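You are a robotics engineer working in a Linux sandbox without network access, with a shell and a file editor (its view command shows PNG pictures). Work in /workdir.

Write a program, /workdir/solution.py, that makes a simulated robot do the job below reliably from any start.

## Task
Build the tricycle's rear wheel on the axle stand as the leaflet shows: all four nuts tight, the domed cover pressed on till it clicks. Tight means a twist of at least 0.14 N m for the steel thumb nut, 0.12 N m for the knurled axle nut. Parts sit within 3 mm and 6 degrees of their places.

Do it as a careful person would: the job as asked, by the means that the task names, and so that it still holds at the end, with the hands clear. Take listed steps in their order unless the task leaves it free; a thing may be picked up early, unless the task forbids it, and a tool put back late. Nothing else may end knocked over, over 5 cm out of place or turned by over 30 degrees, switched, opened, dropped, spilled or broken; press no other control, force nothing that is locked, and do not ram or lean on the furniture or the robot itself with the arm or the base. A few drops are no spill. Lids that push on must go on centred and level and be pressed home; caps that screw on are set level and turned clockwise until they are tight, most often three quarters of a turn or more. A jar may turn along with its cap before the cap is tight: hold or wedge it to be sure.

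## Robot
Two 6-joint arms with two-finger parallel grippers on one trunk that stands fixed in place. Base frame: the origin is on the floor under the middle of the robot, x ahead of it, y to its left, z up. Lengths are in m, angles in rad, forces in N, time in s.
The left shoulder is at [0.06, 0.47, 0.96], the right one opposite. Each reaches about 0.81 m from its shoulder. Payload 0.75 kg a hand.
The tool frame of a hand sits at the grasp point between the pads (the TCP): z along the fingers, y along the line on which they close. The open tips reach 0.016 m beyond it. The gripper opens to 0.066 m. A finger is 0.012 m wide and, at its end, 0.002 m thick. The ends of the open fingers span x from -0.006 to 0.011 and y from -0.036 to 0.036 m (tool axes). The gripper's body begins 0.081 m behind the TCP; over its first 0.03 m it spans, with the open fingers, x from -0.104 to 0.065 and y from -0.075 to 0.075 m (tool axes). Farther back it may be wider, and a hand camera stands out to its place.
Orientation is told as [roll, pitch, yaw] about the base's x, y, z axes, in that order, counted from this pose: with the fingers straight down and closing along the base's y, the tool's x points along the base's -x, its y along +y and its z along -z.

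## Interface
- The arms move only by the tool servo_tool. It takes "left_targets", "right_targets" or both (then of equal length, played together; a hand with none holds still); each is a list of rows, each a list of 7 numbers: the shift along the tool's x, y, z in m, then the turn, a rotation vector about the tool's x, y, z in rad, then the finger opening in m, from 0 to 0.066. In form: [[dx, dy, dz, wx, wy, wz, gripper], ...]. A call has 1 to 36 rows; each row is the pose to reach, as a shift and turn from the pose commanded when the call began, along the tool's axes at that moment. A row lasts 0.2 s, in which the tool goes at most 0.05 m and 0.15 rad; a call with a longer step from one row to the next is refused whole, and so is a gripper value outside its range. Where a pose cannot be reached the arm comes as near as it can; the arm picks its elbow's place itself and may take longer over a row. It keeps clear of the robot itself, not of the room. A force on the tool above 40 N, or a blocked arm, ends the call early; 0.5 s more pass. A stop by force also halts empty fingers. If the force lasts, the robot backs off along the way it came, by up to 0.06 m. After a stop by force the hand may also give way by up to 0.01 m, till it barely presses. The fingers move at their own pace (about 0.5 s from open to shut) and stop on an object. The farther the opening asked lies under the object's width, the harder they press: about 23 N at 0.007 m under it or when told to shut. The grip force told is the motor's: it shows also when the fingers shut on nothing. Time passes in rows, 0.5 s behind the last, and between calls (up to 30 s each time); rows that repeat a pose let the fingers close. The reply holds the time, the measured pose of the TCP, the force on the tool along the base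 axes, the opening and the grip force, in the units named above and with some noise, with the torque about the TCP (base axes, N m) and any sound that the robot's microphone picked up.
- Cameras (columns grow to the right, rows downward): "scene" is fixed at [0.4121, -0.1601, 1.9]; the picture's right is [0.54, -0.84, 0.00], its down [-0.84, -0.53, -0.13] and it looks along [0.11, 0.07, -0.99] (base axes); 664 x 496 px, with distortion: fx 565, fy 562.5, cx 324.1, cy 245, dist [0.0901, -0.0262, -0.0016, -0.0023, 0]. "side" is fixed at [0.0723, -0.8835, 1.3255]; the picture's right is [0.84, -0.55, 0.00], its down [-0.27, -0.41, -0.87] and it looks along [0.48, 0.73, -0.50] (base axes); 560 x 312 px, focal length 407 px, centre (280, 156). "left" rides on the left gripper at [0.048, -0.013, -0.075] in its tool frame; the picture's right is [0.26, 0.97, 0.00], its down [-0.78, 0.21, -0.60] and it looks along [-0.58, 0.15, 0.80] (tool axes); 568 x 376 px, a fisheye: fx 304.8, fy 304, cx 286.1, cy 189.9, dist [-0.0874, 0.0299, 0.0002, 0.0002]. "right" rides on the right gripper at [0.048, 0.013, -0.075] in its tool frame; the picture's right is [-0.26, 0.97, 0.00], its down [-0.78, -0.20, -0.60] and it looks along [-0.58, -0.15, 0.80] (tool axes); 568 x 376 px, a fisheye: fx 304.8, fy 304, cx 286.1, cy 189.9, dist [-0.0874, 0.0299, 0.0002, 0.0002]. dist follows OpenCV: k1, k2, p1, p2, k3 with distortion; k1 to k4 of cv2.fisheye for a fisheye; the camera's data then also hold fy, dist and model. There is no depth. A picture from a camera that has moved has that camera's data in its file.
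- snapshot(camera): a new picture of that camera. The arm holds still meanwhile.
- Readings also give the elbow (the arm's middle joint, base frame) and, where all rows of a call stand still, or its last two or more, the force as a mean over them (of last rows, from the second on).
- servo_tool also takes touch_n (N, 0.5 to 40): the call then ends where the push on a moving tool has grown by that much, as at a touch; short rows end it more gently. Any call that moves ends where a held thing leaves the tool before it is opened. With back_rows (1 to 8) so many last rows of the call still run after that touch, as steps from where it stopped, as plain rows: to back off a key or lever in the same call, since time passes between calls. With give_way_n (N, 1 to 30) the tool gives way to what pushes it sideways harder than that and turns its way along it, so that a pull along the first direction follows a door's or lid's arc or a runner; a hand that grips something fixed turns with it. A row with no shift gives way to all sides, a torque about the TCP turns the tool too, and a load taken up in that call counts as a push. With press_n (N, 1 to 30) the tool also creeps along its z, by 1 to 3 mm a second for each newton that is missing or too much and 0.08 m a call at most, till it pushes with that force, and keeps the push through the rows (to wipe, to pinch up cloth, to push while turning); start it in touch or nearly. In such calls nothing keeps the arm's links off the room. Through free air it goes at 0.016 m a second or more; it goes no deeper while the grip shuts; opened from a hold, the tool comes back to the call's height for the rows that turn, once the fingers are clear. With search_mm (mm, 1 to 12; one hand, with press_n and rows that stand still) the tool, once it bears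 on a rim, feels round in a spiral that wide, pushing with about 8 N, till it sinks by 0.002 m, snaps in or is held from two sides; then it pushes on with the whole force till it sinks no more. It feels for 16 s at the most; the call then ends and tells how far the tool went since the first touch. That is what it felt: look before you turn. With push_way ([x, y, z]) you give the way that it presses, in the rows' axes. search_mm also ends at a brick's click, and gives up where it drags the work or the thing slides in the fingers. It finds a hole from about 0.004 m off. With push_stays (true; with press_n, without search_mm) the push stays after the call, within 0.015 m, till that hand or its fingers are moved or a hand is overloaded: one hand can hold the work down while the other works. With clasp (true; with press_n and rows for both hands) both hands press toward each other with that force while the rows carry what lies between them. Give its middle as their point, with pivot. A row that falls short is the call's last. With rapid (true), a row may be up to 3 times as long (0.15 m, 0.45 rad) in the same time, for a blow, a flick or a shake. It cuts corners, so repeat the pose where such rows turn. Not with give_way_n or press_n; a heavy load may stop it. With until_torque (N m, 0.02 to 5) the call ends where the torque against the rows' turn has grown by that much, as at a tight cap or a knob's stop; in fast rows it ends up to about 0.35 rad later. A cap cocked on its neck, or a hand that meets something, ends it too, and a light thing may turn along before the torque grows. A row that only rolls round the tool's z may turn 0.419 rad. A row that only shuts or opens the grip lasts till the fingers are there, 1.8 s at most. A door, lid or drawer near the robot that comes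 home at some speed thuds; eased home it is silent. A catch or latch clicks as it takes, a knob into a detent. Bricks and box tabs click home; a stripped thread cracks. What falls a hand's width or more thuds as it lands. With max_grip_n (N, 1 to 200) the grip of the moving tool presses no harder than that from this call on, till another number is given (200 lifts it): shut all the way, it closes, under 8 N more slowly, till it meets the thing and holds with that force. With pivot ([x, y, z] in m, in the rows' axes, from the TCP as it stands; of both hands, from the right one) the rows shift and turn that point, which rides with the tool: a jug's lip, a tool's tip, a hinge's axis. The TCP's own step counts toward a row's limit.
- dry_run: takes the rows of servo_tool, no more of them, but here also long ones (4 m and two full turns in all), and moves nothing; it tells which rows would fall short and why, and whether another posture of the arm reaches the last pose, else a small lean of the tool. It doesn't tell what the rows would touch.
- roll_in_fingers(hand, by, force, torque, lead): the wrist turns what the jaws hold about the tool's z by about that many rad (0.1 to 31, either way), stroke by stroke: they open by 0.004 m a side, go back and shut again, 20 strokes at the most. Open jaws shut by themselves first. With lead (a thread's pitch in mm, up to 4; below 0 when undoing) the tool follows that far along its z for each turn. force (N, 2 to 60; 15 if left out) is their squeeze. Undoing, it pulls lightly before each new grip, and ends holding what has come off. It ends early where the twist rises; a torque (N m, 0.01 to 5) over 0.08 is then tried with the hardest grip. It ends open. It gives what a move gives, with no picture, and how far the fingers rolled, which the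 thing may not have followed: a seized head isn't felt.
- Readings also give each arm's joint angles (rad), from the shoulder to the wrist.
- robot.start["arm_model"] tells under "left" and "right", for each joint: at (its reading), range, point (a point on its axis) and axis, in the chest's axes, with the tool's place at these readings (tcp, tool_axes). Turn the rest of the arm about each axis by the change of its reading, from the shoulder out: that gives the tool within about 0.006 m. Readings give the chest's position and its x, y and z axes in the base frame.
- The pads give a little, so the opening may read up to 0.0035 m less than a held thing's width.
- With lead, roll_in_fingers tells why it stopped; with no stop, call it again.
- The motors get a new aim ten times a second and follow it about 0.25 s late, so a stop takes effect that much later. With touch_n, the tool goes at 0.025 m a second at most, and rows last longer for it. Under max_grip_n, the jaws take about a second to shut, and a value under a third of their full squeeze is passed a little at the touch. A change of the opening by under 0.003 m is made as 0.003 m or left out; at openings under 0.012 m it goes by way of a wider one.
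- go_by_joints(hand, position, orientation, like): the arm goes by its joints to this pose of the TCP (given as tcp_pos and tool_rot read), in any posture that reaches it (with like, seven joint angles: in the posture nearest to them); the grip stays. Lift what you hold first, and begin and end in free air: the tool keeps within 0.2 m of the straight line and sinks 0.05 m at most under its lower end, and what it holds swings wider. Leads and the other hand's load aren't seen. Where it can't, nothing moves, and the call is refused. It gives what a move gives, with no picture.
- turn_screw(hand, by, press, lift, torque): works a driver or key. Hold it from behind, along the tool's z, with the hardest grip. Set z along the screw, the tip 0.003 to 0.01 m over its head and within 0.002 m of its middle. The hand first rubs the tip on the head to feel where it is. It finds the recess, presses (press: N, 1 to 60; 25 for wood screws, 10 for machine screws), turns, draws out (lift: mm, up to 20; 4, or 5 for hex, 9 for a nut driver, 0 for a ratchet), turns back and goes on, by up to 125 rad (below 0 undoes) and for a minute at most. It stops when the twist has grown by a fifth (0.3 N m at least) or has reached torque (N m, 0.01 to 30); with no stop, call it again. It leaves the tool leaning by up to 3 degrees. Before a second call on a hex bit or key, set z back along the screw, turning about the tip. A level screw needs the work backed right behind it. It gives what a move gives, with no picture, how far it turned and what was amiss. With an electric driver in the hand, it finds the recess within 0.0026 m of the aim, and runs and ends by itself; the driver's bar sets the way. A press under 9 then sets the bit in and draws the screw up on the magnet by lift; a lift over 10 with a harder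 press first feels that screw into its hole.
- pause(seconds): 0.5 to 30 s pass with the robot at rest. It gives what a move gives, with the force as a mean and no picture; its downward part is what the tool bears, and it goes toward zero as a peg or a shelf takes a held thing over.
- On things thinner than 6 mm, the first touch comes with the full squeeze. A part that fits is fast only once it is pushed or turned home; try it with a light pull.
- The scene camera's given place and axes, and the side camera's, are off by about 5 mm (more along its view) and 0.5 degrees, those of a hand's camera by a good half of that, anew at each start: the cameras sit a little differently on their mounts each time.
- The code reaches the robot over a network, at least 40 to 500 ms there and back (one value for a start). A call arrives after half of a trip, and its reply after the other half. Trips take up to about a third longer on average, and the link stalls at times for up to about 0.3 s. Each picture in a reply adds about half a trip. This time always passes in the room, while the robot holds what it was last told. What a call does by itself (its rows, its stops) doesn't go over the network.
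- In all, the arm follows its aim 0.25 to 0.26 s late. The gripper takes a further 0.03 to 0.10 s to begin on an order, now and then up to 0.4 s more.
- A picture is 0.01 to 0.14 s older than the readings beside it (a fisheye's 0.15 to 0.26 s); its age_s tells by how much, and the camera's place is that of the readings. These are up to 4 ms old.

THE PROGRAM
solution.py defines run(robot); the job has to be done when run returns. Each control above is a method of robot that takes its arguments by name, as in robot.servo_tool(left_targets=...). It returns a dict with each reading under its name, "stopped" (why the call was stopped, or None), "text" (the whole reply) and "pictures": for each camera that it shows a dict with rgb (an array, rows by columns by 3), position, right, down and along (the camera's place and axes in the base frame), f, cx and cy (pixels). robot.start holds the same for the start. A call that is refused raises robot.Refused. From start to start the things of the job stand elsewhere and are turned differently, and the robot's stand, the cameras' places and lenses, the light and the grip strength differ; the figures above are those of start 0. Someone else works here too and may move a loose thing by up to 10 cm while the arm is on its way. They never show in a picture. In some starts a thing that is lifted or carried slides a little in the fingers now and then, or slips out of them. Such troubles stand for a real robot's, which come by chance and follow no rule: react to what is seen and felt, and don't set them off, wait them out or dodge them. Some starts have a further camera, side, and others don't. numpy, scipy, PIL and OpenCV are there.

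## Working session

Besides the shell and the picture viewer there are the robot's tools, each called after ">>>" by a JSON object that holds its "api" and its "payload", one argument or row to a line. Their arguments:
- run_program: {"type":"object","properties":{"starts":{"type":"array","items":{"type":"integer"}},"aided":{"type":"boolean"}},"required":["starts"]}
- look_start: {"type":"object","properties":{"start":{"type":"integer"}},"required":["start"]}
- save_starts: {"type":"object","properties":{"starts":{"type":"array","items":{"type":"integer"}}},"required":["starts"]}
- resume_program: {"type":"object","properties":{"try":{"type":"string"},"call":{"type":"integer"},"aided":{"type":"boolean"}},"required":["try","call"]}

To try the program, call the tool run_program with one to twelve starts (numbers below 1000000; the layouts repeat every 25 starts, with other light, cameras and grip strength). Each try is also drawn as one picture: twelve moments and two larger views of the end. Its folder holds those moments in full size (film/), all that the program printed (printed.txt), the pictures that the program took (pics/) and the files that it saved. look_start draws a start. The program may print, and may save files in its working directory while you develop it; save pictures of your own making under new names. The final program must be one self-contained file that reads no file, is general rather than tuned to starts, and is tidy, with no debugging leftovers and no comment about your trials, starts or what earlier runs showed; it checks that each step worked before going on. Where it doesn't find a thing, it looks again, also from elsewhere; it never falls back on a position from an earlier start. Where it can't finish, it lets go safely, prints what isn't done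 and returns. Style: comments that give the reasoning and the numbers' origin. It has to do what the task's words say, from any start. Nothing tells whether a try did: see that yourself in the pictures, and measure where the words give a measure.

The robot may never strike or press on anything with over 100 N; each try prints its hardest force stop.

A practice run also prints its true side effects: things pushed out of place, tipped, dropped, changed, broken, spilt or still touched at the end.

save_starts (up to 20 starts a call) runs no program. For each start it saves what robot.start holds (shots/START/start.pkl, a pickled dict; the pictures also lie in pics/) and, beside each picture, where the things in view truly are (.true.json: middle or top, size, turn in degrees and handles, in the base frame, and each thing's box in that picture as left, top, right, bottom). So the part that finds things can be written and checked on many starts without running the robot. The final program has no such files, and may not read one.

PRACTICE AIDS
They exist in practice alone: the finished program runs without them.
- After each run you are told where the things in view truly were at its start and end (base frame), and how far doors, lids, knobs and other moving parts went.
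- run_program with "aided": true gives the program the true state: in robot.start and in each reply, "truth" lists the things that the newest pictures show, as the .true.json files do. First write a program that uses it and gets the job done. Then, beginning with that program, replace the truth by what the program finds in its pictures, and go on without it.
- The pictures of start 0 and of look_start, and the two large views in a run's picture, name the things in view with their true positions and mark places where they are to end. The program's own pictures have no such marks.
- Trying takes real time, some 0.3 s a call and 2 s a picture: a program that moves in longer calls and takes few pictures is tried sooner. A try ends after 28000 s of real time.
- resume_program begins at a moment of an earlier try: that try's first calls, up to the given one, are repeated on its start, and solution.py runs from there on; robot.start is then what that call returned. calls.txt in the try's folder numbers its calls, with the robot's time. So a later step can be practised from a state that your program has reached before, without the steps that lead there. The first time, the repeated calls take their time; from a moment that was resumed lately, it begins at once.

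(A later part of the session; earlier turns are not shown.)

```bash
cd /workdir; ls; wc -l src/*.py dev/*.py; cat src/a_math.py src/b_fit.py
```

```text
dev
old
pics
runs
shots
solution.py
src
start0
tmp
   67 src/a_math.py
  284 src/b_fit.py
   72 src/c_shapes.py
  241 src/d_arm.py
  109 src/e_find.py
  244 src/f_bench.py
   66 dev/ba.py
   76 dev/kin0.py
   23 dev/lib.py
   29 dev/lib2.py
   22 dev/plot.py
   39 dev/shapes_p.py
   38 dev/x2.py
   44 dev/x3.py
 1354 total
import copy
import itertools

import cv2
import numpy as np
from scipy.spatial.transform import Rotation

MM = 1e-3
DEG = np.pi / 180
UP = np.array([0.0, 0.0, 1.0])
FINGERS_DOWN = np.diag([-1.0, 1.0, -1.0])   # tool axes at roll = pitch = yaw = 0


# ----------------------------------------------------------------- small maths

def norm(v):
    return float(np.linalg.norm(v))


def unit(v):
    return v / (np.linalg.norm(v, axis=-1, keepdims=True) + 1e-12)


def cross(a, b):
    return a[..., [1, 2, 0]] * b[..., [2, 0, 1]] - a[..., [2, 0, 1]] * b[..., [1, 2, 0]]


def skew(w):
    return np.array([[0, -w[2], w[1]], [w[2], 0, -w[0]], [-w[1], w[0], 0.0]])


def turn(w):
    """Rotation matrix of a rotation vector."""
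    angle, K = norm(w), skew(w)
    if angle < 1e-9:
        return np.eye(3) + K
    return np.eye(3) + np.sin(angle) / angle * K + (1 - np.cos(angle)) / angle ** 2 * K @ K


def rotvec(R):
    return Rotation.from_matrix(R).as_rotvec()


def swing(a, b):
    """Smallest rotation that takes direction a to direction b."""
    axis = cross(a, b)
    if norm(axis) < 1e-9:
        axis = 1e-9 * cross(a, np.array([0.6, 0.8, 0.0]))
    return turn(axis / norm(axis) * np.arctan2(norm(axis), a @ b))


def wrap(angle, period=2 * np.pi):
    return (angle + period / 2) % period - period / 2


def heading(azimuth):
    return np.array([np.cos(azimuth), np.sin(azimuth), 0.0])


def azimuth_of(v):
    return float(np.arctan2(v[1], v[0]))


def leaning(azimuth, lean):
    """Tool axes with the fingers leant from straight down towards `azimuth`; they close level."""
    return turn(UP * azimuth) @ turn(np.array([0, -lean, 0.0])) @ FINGERS_DOWN


# ------------------------------------------------------- pictures and edge fits

class View:
    """One picture with its lens and the present estimate of the camera's pose."""

    def __init__(self, picture):
        self.rgb = np.asarray(picture["rgb"]).astype(np.float32)
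        self.smooth = cv2.GaussianBlur(self.rgb, (0, 0), 0.6)
        self.height, self.width = self.rgb.shape[:2]
        self.focal = np.array([picture["f"], picture.get("fy", picture["f"])], float)
        self.centre = np.array([picture["cx"], picture["cy"]], float) - 0.5
        self.dist = np.array(picture.get("dist", np.zeros(5)), float)
        self.fisheye = picture.get("model") == "fisheye"
        axes = np.array([picture["right"], picture["down"], picture["along"]], float).T
        self.R = Rotation.from_matrix(axes).as_matrix()
        self.p = np.array(picture["position"], float)
        self.hidden = np.zeros((self.height, self.width), bool)   # pixels that show the robot
        if self.fisheye:
            # The lens's image circle ends near the corners; beyond it all is black.
            v, u = np.mgrid[:self.height, :self.width]
            self.hidden = np.hypot(u - self.centre[0], v - self.centre[1]) > 0.98 * self.focal[0]
        self.prior = self.field = None

    def edges(self):
        if self.field is None:
            self.field = edge_map(self, 1.0)
        return self.field

    def project(self, X):
        x, y, z = np.moveaxis((X - self.p) @ self.R, -1, 0)
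        k = self.dist
        if self.fisheye:
            r = np.hypot(x, y) + 1e-12
            a = np.arctan2(r, z)
            s = a * a
            gain = a * (1 + s * (k[0] + s * (k[1] + s * (k[2] + s * k[3])))) / r
            return np.stack([x * gain, y * gain], -1) * self.focal + self.centre
        z = np.maximum(z, 1e-3)
        x, y = x / z, y / z
        s = np.minimum(x * x + y * y, 1.5)
        gain = 1 + s * (k[0] + s * (k[1] + s * k[4]))
        return np.stack([x * gain + 2 * k[2] * x * y + k[3] * (s + 2 * x * x),
                         y * gain + k[2] * (s + 2 * y * y) + 2 * k[3] * x * y], -1) * self.focal + self.centre

    def rays(self, uv):
        """Unit directions, in the world, of the pixels uv."""
        K = np.array([[self.focal[0], 0, self.centre[0]], [0, self.focal[1], self.centre[1]], [0, 0, 1]])
        undistort = cv2.fisheye.undistortPoints if self.fisheye else cv2.undistortPoints
        xy = undistort(np.asarray(uv, float).reshape(-1, 1, 2), K, self.dist).reshape(-1, 2)
        return unit(np.c_[xy, np.ones(len(xy))]) @ self.R.T

    def on_plane(self, uv, z):
        d = self.rays(uv)
        return self.p + d * ((z - self.p[2]) / d[:, 2])[:, None]

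    def shows(self, uv, border=3):
        u, v = np.rint(uv[..., 0]).astype(int), np.rint(uv[..., 1]).astype(int)
        inside = (u >= border) & (u < self.width - border) & (v >= border) & (v < self.height - border)
        return inside & ~self.hidden[np.clip(v, 0, self.height - 1), np.clip(u, 0, self.width - 1)]

    def sample(self, uv, image=None):
        image = self.smooth if image is None else image
        flat = uv.reshape(-1, 2).astype(np.float32)
        grid = np.resize(flat, (-(-len(flat) // 1024), 1024, 2))
        out = cv2.remap(image, grid, None, cv2.INTER_LINEAR, borderMode=cv2.BORDER_REPLICATE)
        return out.reshape((-1,) + image.shape[2:])[:len(flat)].reshape(uv.shape[:-1] + image.shape[2:])


class Shape:
    """A part's form in its own frame (mm in, m stored): solids that hide, and edges that show.

    tubes: (x, y, inner radius, outer radius, bottom, top); boxes: (low corner, high corner);
    rings: (x, y, radius, height), round edges; walls: (x, y, radius, bottom, top), cylinders whose
    two outlines show; lines: (from, to), straight edges; bends: (radius of the fillet's middle,
    its height, fillet radius, +1 above or -1 below), rounded outer shoulders.
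    """

    def __init__(self, tubes=(), boxes=(), rings=(), walls=(), lines=(), bends=()):
        self.tubes = np.array(tubes, float).reshape(-1, 6) * MM
        self.boxes = np.array(boxes, float).reshape(-1, 2, 3) * MM
        self.rings = np.array(rings, float).reshape(-1, 4) * MM
        self.walls = np.array(walls, float).reshape(-1, 5) * MM
        self.lines = np.array(lines, float).reshape(-1, 2, 3) * MM
        self.bends = np.array(bends, float).reshape(-1, 4) * MM

    def outline(self, eye, step):
        """Edge points seen from `eye`, `step` radians apart: places, tangents, the edge's number."""
        points, tangents = [], []

        def straight(a, b):
            n = int(np.clip(norm(b - a) / (step * norm((a + b) / 2 - eye)), 2, 120))
            points.append(a + np.outer((np.arange(n) + 0.5) / n, b - a))
            tangents.append(np.tile(unit(b - a), (n, 1)))

        def spokes(centre, r):
            n = int(np.clip(2 * np.pi * r / (step * norm(centre - eye)), 10, 200))
            a = np.arange(n) * 2 * np.pi / n
            return np.c_[np.cos(a), np.sin(a), 0 * a]

        for x, y, r, z in self.rings:
            out = spokes(np.array([x, y, z]), r)
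            points.append((x, y, z) + r * out)
            tangents.append(cross(UP, out))
        for x, y, r, z0, z1 in self.walls:
            to_eye = eye[:2] - (x, y)
            half = np.arccos(min(r / (norm(to_eye) + 1e-9), 1.0))
            for side in (1, -1):
                foot = np.array([x, y, 0]) + r * heading(azimuth_of(to_eye) + side * half)
                straight(*(foot + UP * z for z in (z0, z1)[::side]))
        for a, b in self.lines:
            straight(a, b)
        for r, z, fillet, side in self.bends:
            out = spokes(UP * z, r + fillet)
            sight = eye - (r * out + UP * z)
            facing = unit(np.outer((sight * out).sum(1), -UP) + sight[:, 2:] * out) * np.sign(sight[:, 2:])
            keep = facing[:, 2] * side >= 0     # where the fillet's surface turns away from the eye
            points.append((r * out + UP * z + fillet * facing)[keep])
            tangents.append(cross(facing, unit(sight))[keep])
        number = np.concatenate([np.full(len(p), i) for i, p in enumerate(points)])
        return np.vstack(points), np.vstack(tangents), number

    def blocks(self, X, eye, slack=0.15 * MM):
        """Which sight lines from the points X to `eye` pass through a solid."""
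        d = eye - X
        d[np.abs(d) < 1e-9] = 1e-9
        hit = np.zeros(len(X), bool)
        if len(self.tubes):
            x, y, inner, outer, z0, z1 = (c[:, None] for c in self.tubes.T)
            ox, oy = X[:, 0] - x, X[:, 1] - y
            a, b, c = d[:, 0] ** 2 + d[:, 1] ** 2, ox * d[:, 0] + oy * d[:, 1], ox * ox + oy * oy
            root = np.sqrt(np.maximum(b * b - a * (c - (outer - slack) ** 2), 0))
            ta, tb = (z0 + slack - X[:, 2]) / d[:, 2], (z1 - slack - X[:, 2]) / d[:, 2]
            t0 = np.maximum(np.maximum(np.minimum(ta, tb), (-b - root) / a), 0)
            t1 = np.minimum(np.minimum(np.maximum(ta, tb), (-b + root) / a), 1)
            widest = np.maximum(a * t0 * t0 + 2 * b * t0 + c, a * t1 * t1 + 2 * b * t1 + c)
            hit |= ((t1 > t0) & (widest > (inner + slack) ** 2)).any(0)
        for low, high in self.boxes:
            ta, tb = (low + slack - X) / d, (high - slack - X) / d
            hit |= np.minimum(np.maximum(ta, tb).min(1), 1) > np.maximum(np.minimum(ta, tb).max(1), 0)
        return hit

    def distance(self, X):
        """From the points X to the nearest solid; 0 inside."""
        gaps = [np.linalg.norm(np.maximum(np.maximum(low - X, X - high), 0), axis=1) for low, high in self.boxes]
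        for x, y, inner, outer, z0, z1 in self.tubes:
            r = np.hypot(X[:, 0] - x, X[:, 1] - y)
            gaps.append(np.hypot(r - np.clip(r, inner, outer), X[:, 2] - np.clip(X[:, 2], z0, z1)))
        return np.min(gaps, 0)


class Body:
    """A shape at a pose. `prior` (set by `expect`) frees it in a fit."""

    def __init__(self, kind, p, R=None):
        self.kind, self.shape = kind, SHAPES[kind]
        self.p = np.array(p, float)
        self.R = np.eye(3) if R is None else np.array(R)
        self.prior = None

    def copy(self):
        return Body(self.kind, self.p, self.R)

    @property
    def middle(self):
        return self.p + self.axis * HEIGHT[self.kind] / 2

    @property
    def axis(self):
        return self.R[:, 2]

    @property
    def tilt(self):
        return float(np.arccos(np.clip(self.R[2, 2], -1, 1)))


def expect(thing, shift, tilt, spin=None, axes=np.eye(3)):
    """Free a body or view in the next fit, with these deviations about its present pose."""
    sigma = np.r_[np.broadcast_to(shift, 3), tilt, tilt, tilt if spin is None else spin]
    frame = np.kron(np.eye(2), axes)
    thing.prior = (thing.p.copy(), thing.R.copy(), frame @ np.diag(sigma ** -2.0) @ frame.T)
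    return thing


def visible_edges(view, body, others=(), spacing=3.0):
    """The body's edge points that the view shows: own-frame places, pixels, pixel normals, numbers."""
    local, tangent, number = body.shape.outline((view.p - body.p) @ body.R, spacing / view.focal[0])
    X = body.p + local @ body.R.T
    uv = view.project(X)
    keep = np.flatnonzero(view.shows(uv) & ((X - view.p) @ view.R[:, 2] > 0.01))
    for other in [body] + [o for o in others if o is not body]:
        keep = keep[~other.shape.blocks((X[keep] - other.p) @ other.R, (view.p - other.p) @ other.R)]
    along = unit(view.project(X[keep] + 1e-4 * tangent[keep] @ body.R.T) - uv[keep])
    return local[keep], uv[keep], along[:, ::-1] * (1, -1), number[keep]


def find_edges(view, uv, normal, reach):
    """Along each normal, the offset (px) of the best colour edge within `reach`, and its strength."""
    s = np.arange(-reach - 1.5, reach + 1.51, 0.5)
    line = uv[:, None] + s[None, :, None] * normal[:, None]
    along = (normal[:, ::-1] * (1, -1))[:, None]
    colour = sum(view.sample(line + k * along) for k in (-1.2, 0, 1.2)) / 3
    step = np.linalg.norm(colour[:, 4:] - colour[:, :-4], axis=2) / 2
    # Dark parts have weak edges in absolute terms, so steps count relative to the brightness.
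    step /= np.sqrt(colour[:, 2:-2].mean(2) / 100 + 0.25)
    s, middle = s[3:-3], step[:, 1:-1]
    peak = (middle >= step[:, :-2]) & (middle > step[:, 2:]) & view.shows(line[:, 3:-3], 1)
    merit = np.where(peak, middle / (middle + EDGE_STEP), 0) * np.exp(-0.5 * (s / (0.8 * reach)) ** 2)
    i, row = merit.argmax(1), np.arange(len(uv))
    a, b, c = step[row, i], step[row, i + 1], step[row, i + 2]
    offset = s[i] + 0.25 * np.clip((a - c) / np.minimum(a - 2 * b + c, -1e-6), -1, 1)
    return offset, np.where(merit[row, i] > 0, b * b / (b * b + EDGE_STEP ** 2), 0)


EDGE_STEP = 7.0     # colour change per pixel that counts as half an edge; grain gives about 2
EDGE_SIGMA = 0.8    # px; neighbours err together, so more than the scatter of about 0.3 px


def fit(views, bodies, reaches=(5, 3, 2, 1.5), hiders=()):
    """Move the freed views and bodies until the bodies' edges lie on those of the pictures.

    Each body gets `match` (share of its visible outline that lies on an edge) and `seen` (how
    many points that is of); each freed thing gets `cov`, its 6 x 6 covariance (shift, turn).
    """
    free = [t for t in list(views) + list(bodies) if t.prior is not None]
    slot = {id(t): slice(6 * i, 6 * i + 6) for i, t in enumerate(free)}
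    for reach in reaches:
        groups = []
        for view in views:
            for body in bodies:
                local, uv, normal, _ = visible_edges(view, body, list(bodies) + list(hiders))
                if len(uv):
                    offset, strength = find_edges(view, uv, normal, reach)
                    groups.append((view, body, local, uv + normal * offset[:, None], normal, strength))
        for _ in range(3):
            H, g = np.zeros((6 * len(free),) * 2), np.zeros(6 * len(free))
            for t in free:
                p, R, information = t.prior
                H[slot[id(t)], slot[id(t)]] = information
                g[slot[id(t)]] = information @ np.r_[p - t.p, rotvec(R @ t.R.T)]
            for t in list(views) + list(bodies):
                t.match = t.seen = 0
            for view, body, local, target, normal, strength in groups:
                X = body.p + local @ body.R.T
                uv = view.project(X + 1e-5 * np.vstack([np.zeros(3), np.eye(3)])[:, None])
                miss = ((target - uv[0]) * normal).sum(1)
                grad = ((uv[1:] - uv[0]) * normal).sum(2).T / 1e-5
                J = np.zeros((len(X), len(g)))
                for t, sign in ((body, 1), (view, -1)):
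                    if t.prior is not None:
                        J[:, slot[id(t)]] = sign * np.c_[grad, cross(X - t.p, grad)]
                    t.match += float((strength / (1 + (miss / 0.9) ** 4)).sum())
                    t.seen += len(X)
                weight = strength / (1 + (miss / (0.3 * reach)) ** 2) ** 2 / EDGE_SIGMA ** 2
                H += J.T @ (J * weight[:, None])
                g += J.T @ (weight * miss)
            if not free:
                break
            change = np.linalg.solve(H, g)
            for t in free:
                t.p = t.p + change[slot[id(t)]][:3]
                t.R = turn(change[slot[id(t)]][3:]) @ t.R
    for t in list(views) + list(bodies):
        t.match /= max(t.seen, 1)
    covariance = np.linalg.inv(H)
    for t in free:
        t.cov, t.prior = covariance[slot[id(t)], slot[id(t)]], None


def edge_map(view, blur):
    """Per pixel, how much of an edge is there and which way it runs (as a doubled angle)."""
    gx, gy = (cv2.Sobel(view.smooth, cv2.CV_32F, *order, scale=1 / 8) for order in ((1, 0), (0, 1)))
    xx, yy, xy = (gx * gx).sum(2), (gy * gy).sum(2), (gx * gy).sum(2)
    total = xx + yy + EDGE_STEP ** 2 * (view.smooth.mean(2) / 100 + 0.25)
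    field = np.dstack([xx - yy, 2 * xy]) / total[..., None]
    field[view.hidden] = 0
    return cv2.GaussianBlur(field, (0, 0), blur)


def edge_agreement(view, field, uv, normal):
    """For each of many guesses (first axis of uv): how well the edges there run as the model's."""
    doubled = np.stack([normal[..., 0] ** 2 - normal[..., 1] ** 2, 2 * normal[..., 0] * normal[..., 1]], -1)
    return ((view.sample(uv, field) * doubled).sum(-1) * view.shows(uv, 1)).mean(-1)
```

```bash
cd /workdir; cat src/c_shapes.py src/d_arm.py
```

```text
# ------------------------------------------------------------------- the parts
# Sizes in mm, measured from close pictures of the parts. Each frame has its origin in the middle
# of the part's underside and z along its axis, the way up that the leaflet shows.

def rim(x, y, z):
    corners = [(x, y, z), (-x, y, z), (-x, -y, z), (x, -y, z)]
    return list(zip(corners, corners[1:] + corners[:1]))


def sleeve(bore, radius, height, chamfer):
    low, high = chamfer, height - chamfer
    return Shape(tubes=[(0, 0, bore, radius, low, high)], walls=[(0, 0, radius, low, high)],
                 rings=[(0, 0, r, z) for r in (bore, radius) for z in (low, high)])


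STUDS = [44.1 * heading(a * DEG)[:2] for a in (0, 120, 240)]
SHAPES = {
    "board": Shape(boxes=[((-159.6, -390, -8.5), (159.6, 390, 0))],
                   lines=rim(159.6, 390, 0) + rim(160, 390, -8.5)),
    "stand": Shape(boxes=[((-49.6, -64.8, 0), (49.6, 64.8, 14.6))], lines=rim(49.6, 64.8, 14.6),
                   tubes=[(0, 0, 0, 13.1, 14, 22.6), (0, 0, 0, 4.8, 22, 81), (0, 0, 0, 2.9, 80, 92.8)],
                   rings=[(0, 0, 13.1, 22.6), (0, 0, 2.9, 92.8)],
                   walls=[(0, 0, 4.8, 24, 80), (0, 0, 3.9, 83, 91)]),
    "collar": sleeve(4.9, 10.7, 12, 0.6),
    "studded disc": Shape(
        tubes=[(0, 0, 5, 73.1, 0, 1.3), (0, 0, 5, 65.6, 0, 12), (0, 0, 7, 10.8, 12, 31.4)]
        + [(*s, 0, 1.7, 12, 27.8) for s in STUDS],
        rings=[(0, 0, 73.1, 1.3), (0, 0, 65.6, 12), (0, 0, 10.8, 31.4), (0, 0, 7, 31.4)],
        walls=[(0, 0, 10.8, 13, 31)] + [(*s, 1.8, 13, 27) for s in STUDS]),
    "tyre": Shape(tubes=[(0, 0, 67, 77, 0.9, 20.8), (0, 0, 67, 84, 7, 14)],
                  rings=[(0, 0, 66.6, 20.8), (0, 0, 67, 0.9)],
                  bends=[(79.2, 14.1, 6.7, 1), (79.2, 7, 6.7, -1)]),
    "drilled disc": Shape(
        tubes=[(0, 0, 63.1, 73.2, 12, 13.5), (0, 0, 63.1, 65.6, 0, 12), (0, 0, 11.3, 65.6, 0, 2.7),
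               (0, 0, 11.3, 16.1, 0, 15.7)],
        rings=[(0, 0, 73.2, 13.2), (0, 0, 63.1, 13.5), (0, 0, 16.1, 15.7), (0, 0, 11.3, 15.7)]
        + [(*s, 3.3, 2.7) for s in STUDS]),
    "thumb nut": Shape(
        tubes=[(0, 0, 2.3, 9.9, 11, 18), (0, 0, 2.3, 9.3, 9.2, 20), (0, 0, 2.3, 7, 0, 9.2)],
        rings=[(0, 0, 9.3, 20), (0, 0, 2.3, 20), (0, 0, 9.3, 9.2), (0, 0, 7, 0), (0, 0, 2.3, 0)],
        walls=[(0, 0, 9.9, 11, 18), (0, 0, 7, 0, 9.2)]),
    "bush": Shape(tubes=[(0, 0, 4.9, 13, 10, 18), (0, 0, 4.9, 6.8, 0, 10)],
                  rings=[(0, 0, 13, 18), (0, 0, 4.9, 18), (0, 0, 13, 10), (0, 0, 6.8, 0), (0, 0, 4.9, 0)],
                  walls=[(0, 0, 13, 10, 18), (0, 0, 6.8, 0, 10)]),
    "washer": sleeve(5.55, 19.6, 5.1, 0),
    "axle nut": sleeve(3.7, 10.4, 12, 0.1),
    "cover": Shape(tubes=[(0, 0, 0, 19, 0, 13.8), (0, 0, 0, 14, 13, 19)], walls=[(0, 0, 19, 0, 13.8)],
                   rings=[(0, 0, 19, 0), (0, 0, 19, 13.8)], bends=[(10.4, 12.9, 8.2, 1)]),
    # A finger's three clearest edges, in the tool frame, from the face that grips.
    **{f"finger {s}": Shape(lines=[((7.5, 0, 16.3), (-1, 0, 16.3)),
                                   ((-1.8, 0.25 * s, 14), (-19.5, 5.15 * s, -35)),
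                                   ((9, 3.25 * s, 14), (17, 19.7 * s, -25))]) for s in (1, -1)},
}
RADIUS = {"collar": 10.7, "studded disc": 73.1, "tyre": 86, "drilled disc": 73.2, "thumb nut": 10,
          "bush": 13, "washer": 19.6, "axle nut": 10.6, "cover": 19}
HEIGHT = {"collar": 12, "studded disc": 32, "tyre": 21.5, "drilled disc": 16, "thumb nut": 20,
          "bush": 18, "washer": 5, "axle nut": 12, "cover": 21}
RADIUS, HEIGHT = ({kind: size * MM for kind, size in table.items()} for table in (RADIUS, HEIGHT))
BOARD_THICKNESS = 8.5 * MM

# The corners of one finger's two convex pieces, blade and root: tool x, y from the gripping face, z.
FINGER = [np.array(piece) * MM for piece in (
    [(8.5, 0, 16.3), (-1, 0, 16.3), (8.5, 2.3, 16.3), (-1, 2.3, 16.3),
     (19.8, 5.4, -38.6), (19.8, 25.4, -38.6), (-20.8, 5.4, -38.6), (-16, 22, -38.6)],
    [(x, y, z) for x, z in ((20, -38.6), (25, -42), (27.5, -50), (25, -58), (19, -62), (19, -80), (-24, -80),
                            (-24, -46), (-20.8, -38.6)) for y in (5.4 - 0.105 * (z + 38.6), 29)])]
# The gripper's body: its rail, the camera's side and the block opposite (spans from the data sheet).
PALM = np.array([(x, y, z) for z in (-81, -111) for x, half in ((-104, 30), (-65, 30), (-25, 75), (25, 75), (65, 30))
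                 for y in np.linspace(-half, half, 7)]
                + [(x, y, -70) for x in (40, 58) for y in (-26, -13, 0, 13, 26)]) * MM


# ---------------------------------------------------------------------- the arms

class Trouble(Exception):
    """A step that went wrong, and why."""


ACROSS = np.array([0.0, 1.0, 0.0])
WIDE_OPEN = 66 * MM
# Joint angles here: waist, upper arm from the upright, elbow bend, forearm roll, wrist pitch, hand
# roll. The bounds keep off the stops, the straight elbow and the straight wrist, where it would flip.
LOWEST = np.array([-2.0, -1.0, 0.28, -2.6, 0.3, -2.8])
HIGHEST = np.array([2.0, 1.36, 2.7, 2.6, 2.1, 2.8])
STIFFNESS = np.array([43, 265, 227, 10.4, 37, 10.4])     # N m per rad that a joint is off its aim
# What sets the true hand apart from the read one, with its usual size: the joints' zeros, the shift
# and turn of the arm's foot against the bench, and the shift and turn of the camera on the hand.
ERROR_SIZES = np.array([0.015] * 3 + [0.04] * 3 + [0.010] * 3 + [0.010] * 3 + [0.0025] * 3 + [0.004] * 3)


class Arm:
    """One arm: its kinematics, what its pictures have told of its errors, and its moves."""

    def __init__(self, robot, side):
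        self.robot, self.side = robot, side
        model = robot.start["arm_model"][side]
        point = np.array(model["point"])
        self.shoulder = point[1] + robot.start["chest position"]
        self.links = [norm(point[3] - point[1]), norm(point[5] - point[3]), norm(model["tcp"] - point[5])]
        self.errors, self.error_cov = np.zeros(18), np.diag(ERROR_SIZES ** 2)
        self.read(robot.start)
        self.aim, self.opening = self.q.copy(), WIDE_OPEN
        self.extra_lead = np.zeros((2, 6))      # learnt part of the lead, moving down and up in angle
        self.mounts = []                        # the camera in the tool frame, as the readings give it
        self.held = None                        # the part in the fingers, in the tool frame

    # Kinematics as read.

    def chain(self, q):
        """TCP, tool axes and the 6 x 6 Jacobian at the joint angles q."""
        p, R, points, axes = self.shoulder, np.eye(3), [], []
        upper, fore, hand = self.links
        for angle, axis, length in zip(q, (UP, ACROSS, ACROSS, UP, ACROSS, UP), (0, upper, fore, 0, hand, 0)):
            points.append(p)
            axes.append(R @ axis)
            R = R @ turn(axis * angle)
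            p = p + R[:, 2] * length
        axes = np.array(axes)
        return p, R, np.vstack([cross(axes, p - np.array(points)).T, axes.T])

    def angles(self, p, R):
        upper, fore, hand = self.links
        wrist = p - R[:, 2] * hand - self.shoulder
        bend = np.arccos(np.clip((wrist @ wrist - upper ** 2 - fore ** 2) / (2 * upper * fore), -1, 1))
        waist = azimuth_of(wrist)
        lift = (np.arctan2(norm(wrist[:2]), wrist[2])
                - np.arctan2(fore * np.sin(bend), upper + fore * np.cos(bend)))
        W = (turn(UP * waist) @ turn(ACROSS * (lift + bend))).T @ R
        return np.array([waist, lift, bend, np.arctan2(W[1, 2], W[0, 2]), np.arccos(np.clip(W[2, 2], -1, 1)),
                         np.arctan2(W[2, 1], -W[2, 0])])

    def read(self, reply):
        R = Rotation.from_euler("xyz", reply[self.side + "_tool_rot"]).as_matrix() @ FINGERS_DOWN
        self.q = self.angles(np.array(reply[self.side + "_tcp_pos"]), R)
        self.width = reply[self.side + "_gripper_width"]
        self.reply = reply

    # Kinematics as calibrated.

    def pose(self, q=None):
        """Where the hand truly is, in the bench's frame."""
        p, R, _ = self.chain((self.q if q is None else q) + self.errors[:6])
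        foot = turn(self.errors[9:12])
        return self.shoulder + self.errors[6:9] + foot @ (p - self.shoulder), foot @ R

    def solve(self, p, R):
        foot = turn(self.errors[9:12])
        return self.angles(self.shoulder + (p - self.shoulder - self.errors[6:9]) @ foot,
                           foot.T @ R) - self.errors[:6]

    def slack(self, p, R):
        """How far (rad) the joint nearest to its bound is inside it; below 0 the pose is out of reach."""
        q = self.solve(p, R)
        return min((q - LOWEST).min(), (HIGHEST - q).min())

    def mount(self):
        p, R = (np.mean(values, 0) for values in zip(*self.mounts))
        return p, Rotation.from_matrix(R).as_matrix()

    def camera(self):
        """The camera's true pose, and how it changes (shift, turn) with each of the errors."""
        p, R = self.pose()
        offset, axes = self.mount()
        eye = p + R @ (offset + self.errors[12:15])
        joints = self.chain(self.q + self.errors[:6])[2]
        J = np.zeros((6, 18))
        J[:, :6] = np.vstack([joints[:3] - skew(eye - p) @ joints[3:], joints[3:]])
        J[:, 6:12] = np.block([[np.eye(3), -skew(eye - self.shoulder)], [np.zeros((3, 3)), np.eye(3)]])
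        J[:, 12:] = np.kron(np.eye(2), R)
        return eye, R @ turn(self.errors[15:]) @ axes, J

    def calibrate_mount(self, picture):
        """The fingers show where the camera sits on the hand."""
        view = self.view_of(picture)
        view.hidden = View(picture).hidden
        offset, axes = self.mount()
        view.p, view.R = offset, axes
        fingers = [Body(f"finger {s}", ACROSS * s * self.width / 2) for s in (1, -1)]
        edges = [visible_edges(view, finger) for finger in fingers]
        points = np.vstack([finger.p + edge[0] for finger, edge in zip(fingers, edges)])
        shifts = np.mgrid[-8:8.1:0.8, -7:7.1:0.8, -9:9.1:1.5].reshape(3, -1).T * MM
        score = edge_agreement(view, edge_map(view, 1.5), view.project(points - shifts[:, None]),
                               np.vstack([edge[2] for edge in edges]))
        expect(view, ERROR_SIZES[12], ERROR_SIZES[15])
        view.p = offset + shifts[score.argmax()]
        fit([view], fingers, (5, 4, 3, 2, 1.5))
        if view.match < 0.7:
            return False
        self.errors[12:] = np.r_[view.p - offset, rotvec(view.R @ axes.T)]
        self.error_cov[12:, 12:] = view.cov + np.diag([0.3 * MM] * 3 + [0.001] * 3) ** 2
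        return True

    def view_of(self, picture):
        """The picture as a View at the calibrated pose, with the fingers masked out."""
        view = View(picture)
        p, R, _ = self.chain(self.q)
        self.mounts.append(((view.p - p) @ R, R.T @ view.R))
        offset, axes = self.mount()
        R = view.R @ axes.T
        self.q = self.angles(view.p - R @ offset, R)     # the picture has the newest reading
        view.p, view.R, J = self.camera()
        # The joints creep and flex a little between pictures, so old pictures slowly lose weight.
        self.error_cov[6:12, 6:12] += np.diag([0.2 * MM] * 3 + [0.0002] * 3) ** 2
        spread = J @ self.error_cov @ J.T + np.diag([0.15 * MM] * 3 + [0.0006] * 3) ** 2
        view.prior, view.cov = (view.p.copy(), view.R.copy(), np.linalg.inv(spread)), spread
        p, R = self.pose()
        mask = np.zeros(view.hidden.shape, np.uint8)
        share = np.linspace(0, 1, 5)[:, None, None, None]     # straight edges bend in a fisheye
        for side in (1, -1):
            for piece in FINGER:
                corners = (piece + ACROSS * self.width / 2) * (1, side, 1)
                points = (corners[:, None] * share + corners * (1 - share)).reshape(-1, 3)
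                cv2.fillConvexPoly(mask, cv2.convexHull(view.project(p + points @ R.T).astype(np.int32)), 1)
        view.hidden |= cv2.dilate(mask, np.ones((7, 7))) > 0
        return view

    def snapshot(self):
        return self.view_of(self.robot.snapshot(camera=self.side)["pictures"][self.side])

    def learn(self, view, prior):
        """Kalman step: take the view's fitted pose into the errors."""
        p, R, information = prior
        gain = self.error_cov @ self.camera()[2].T @ information
        self.errors += gain @ np.r_[view.p - p, rotvec(view.R @ R.T)]
        self.error_cov -= gain @ (np.linalg.inv(information) - view.cov) @ gain.T

    # Moves.

    def send(self, aims, **options):
        """Play these joint aims as rows; steps over the rows' limits are cut into shorter ones."""
        rows, last = [], self.aim
        for aim in aims:
            (p0, R0, _), (p1, R1, _) = self.chain(last), self.chain(aim)
            n = int(max(norm(p1 - p0) / 0.046, norm(rotvec(R0.T @ R1)) / 0.138)) + 1
            rows += [last + (aim - last) * (i + 1) / n for i in range(n)]
            last = aim
        while rows:
            part, rows = rows[:36], rows[36:]
            p0, R0, _ = self.chain(self.aim)
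            targets = [[*((p - p0) @ R0).tolist(), *rotvec(R0.T @ R).tolist(), float(self.opening)]
                       for p, R, _ in map(self.chain, part)]
            self.read(self.robot.servo_tool(**{self.side + "_targets": targets}, **options))
            if self.reply["stopped"]:
                self.aim = self.q.copy()    # a stop leaves the aim where the arm is
                return False
            self.aim = part[-1]
        return True

    def leads(self, q):
        """How far the aim has to be ahead of each joint to move it down and up in angle.

        Friction holds a joint until then. For the shoulder and the elbow it grows with the weight
        they bear, so with the reach of the wrist and of the forearm.
        """
        upper, fore, _ = self.links
        forearm = fore * np.sin(q[1] + q[2])
        reach = upper * np.sin(q[1]) + forearm
        return self.extra_lead + [[-0.0045, -0.002 - 0.033 * reach, 0.012 - 0.07 * forearm, -0.003, -0.003, -0.003],
                                  [0.0045, 0.005, 0.008, 0.003, 0.002, 0.003]]

    def follow(self, path, rest=1, free=True, **options):
        """Take the joints along `path`, leading each by its friction. `free`: nothing is touched."""
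        lead, last, way, aims = self.aim - self.q, self.q, np.zeros(6), []
        for q in path:
            share = np.minimum(np.abs(q - last) / 0.001, 1)
            lead = lead + share * (np.where(q > last, *self.leads(q)[::-1]) - lead)
            way += share * (np.sign(q - last) - way)
            aims.append(q + lead)
            last = q
        if not self.send(aims + aims[-1:] * rest, **options):
            return False
        if free and rest:
            # The wrist joints jitter from call to call, so they teach less.
            miss = (last - self.q) * np.abs(way) * [0.8, 0.8, 0.7, 0.3, 0.3, 0.3]
            self.extra_lead += np.clip(miss, -0.01, 0.01) * [0.7 - 0.3 * way, 0.7 + 0.3 * way]
        return True

    def line(self, p, R, step=0.03, start=None):
        """Joint angles along the straight way to a pose, eased at both ends."""
        p0, R0 = start or self.pose()
        w = rotvec(R @ R0.T)
        n = int(max(norm(p - p0) / step, norm(w) / 0.1)) + 1
        return [self.solve(p0 + (p - p0) * s, turn(w * s) @ R0) for s in eased(n)]

    def move(self, p, R, step=0.03, **options):
        return self.follow(self.line(p, R, step), **options)

    def arc(self, start, end, step=0.04):
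        """A long way: straight in the joints, which never takes the wrist through its flip."""
        (p0, R0), (p1, R1) = self.pose(start), self.pose(end)
        n = int(max(norm(p1 - p0) / step, norm(rotvec(R1 @ R0.T)) / 0.11, np.abs(end - start).max() / 0.2)) + 1
        return [start + (end - start) * s for s in eased(n)]

    def settle(self, p, R, tolerance, tries=4, step=0.03):
        """Go to a pose and correct until the TCP is within `tolerance` (m; one, or one per axis)."""
        for _ in range(tries):
            if not self.move(p, R, step):
                return False
            if norm((self.pose()[0] - p) / tolerance) < 1:
                break
        return True

    def grip(self, opening, **options):
        self.opening = float(np.clip(opening, 0, WIDE_OPEN))
        return self.send([self.aim], **options)


def eased(n):
    """Shares of a way in about n steps; longer ways get short first and last steps against sway."""
    steps = np.ones(n) if n < 3 else np.r_[0.4, np.ones(n - 1), 0.4, 0.2]
    return np.cumsum(steps) / steps.sum()
```

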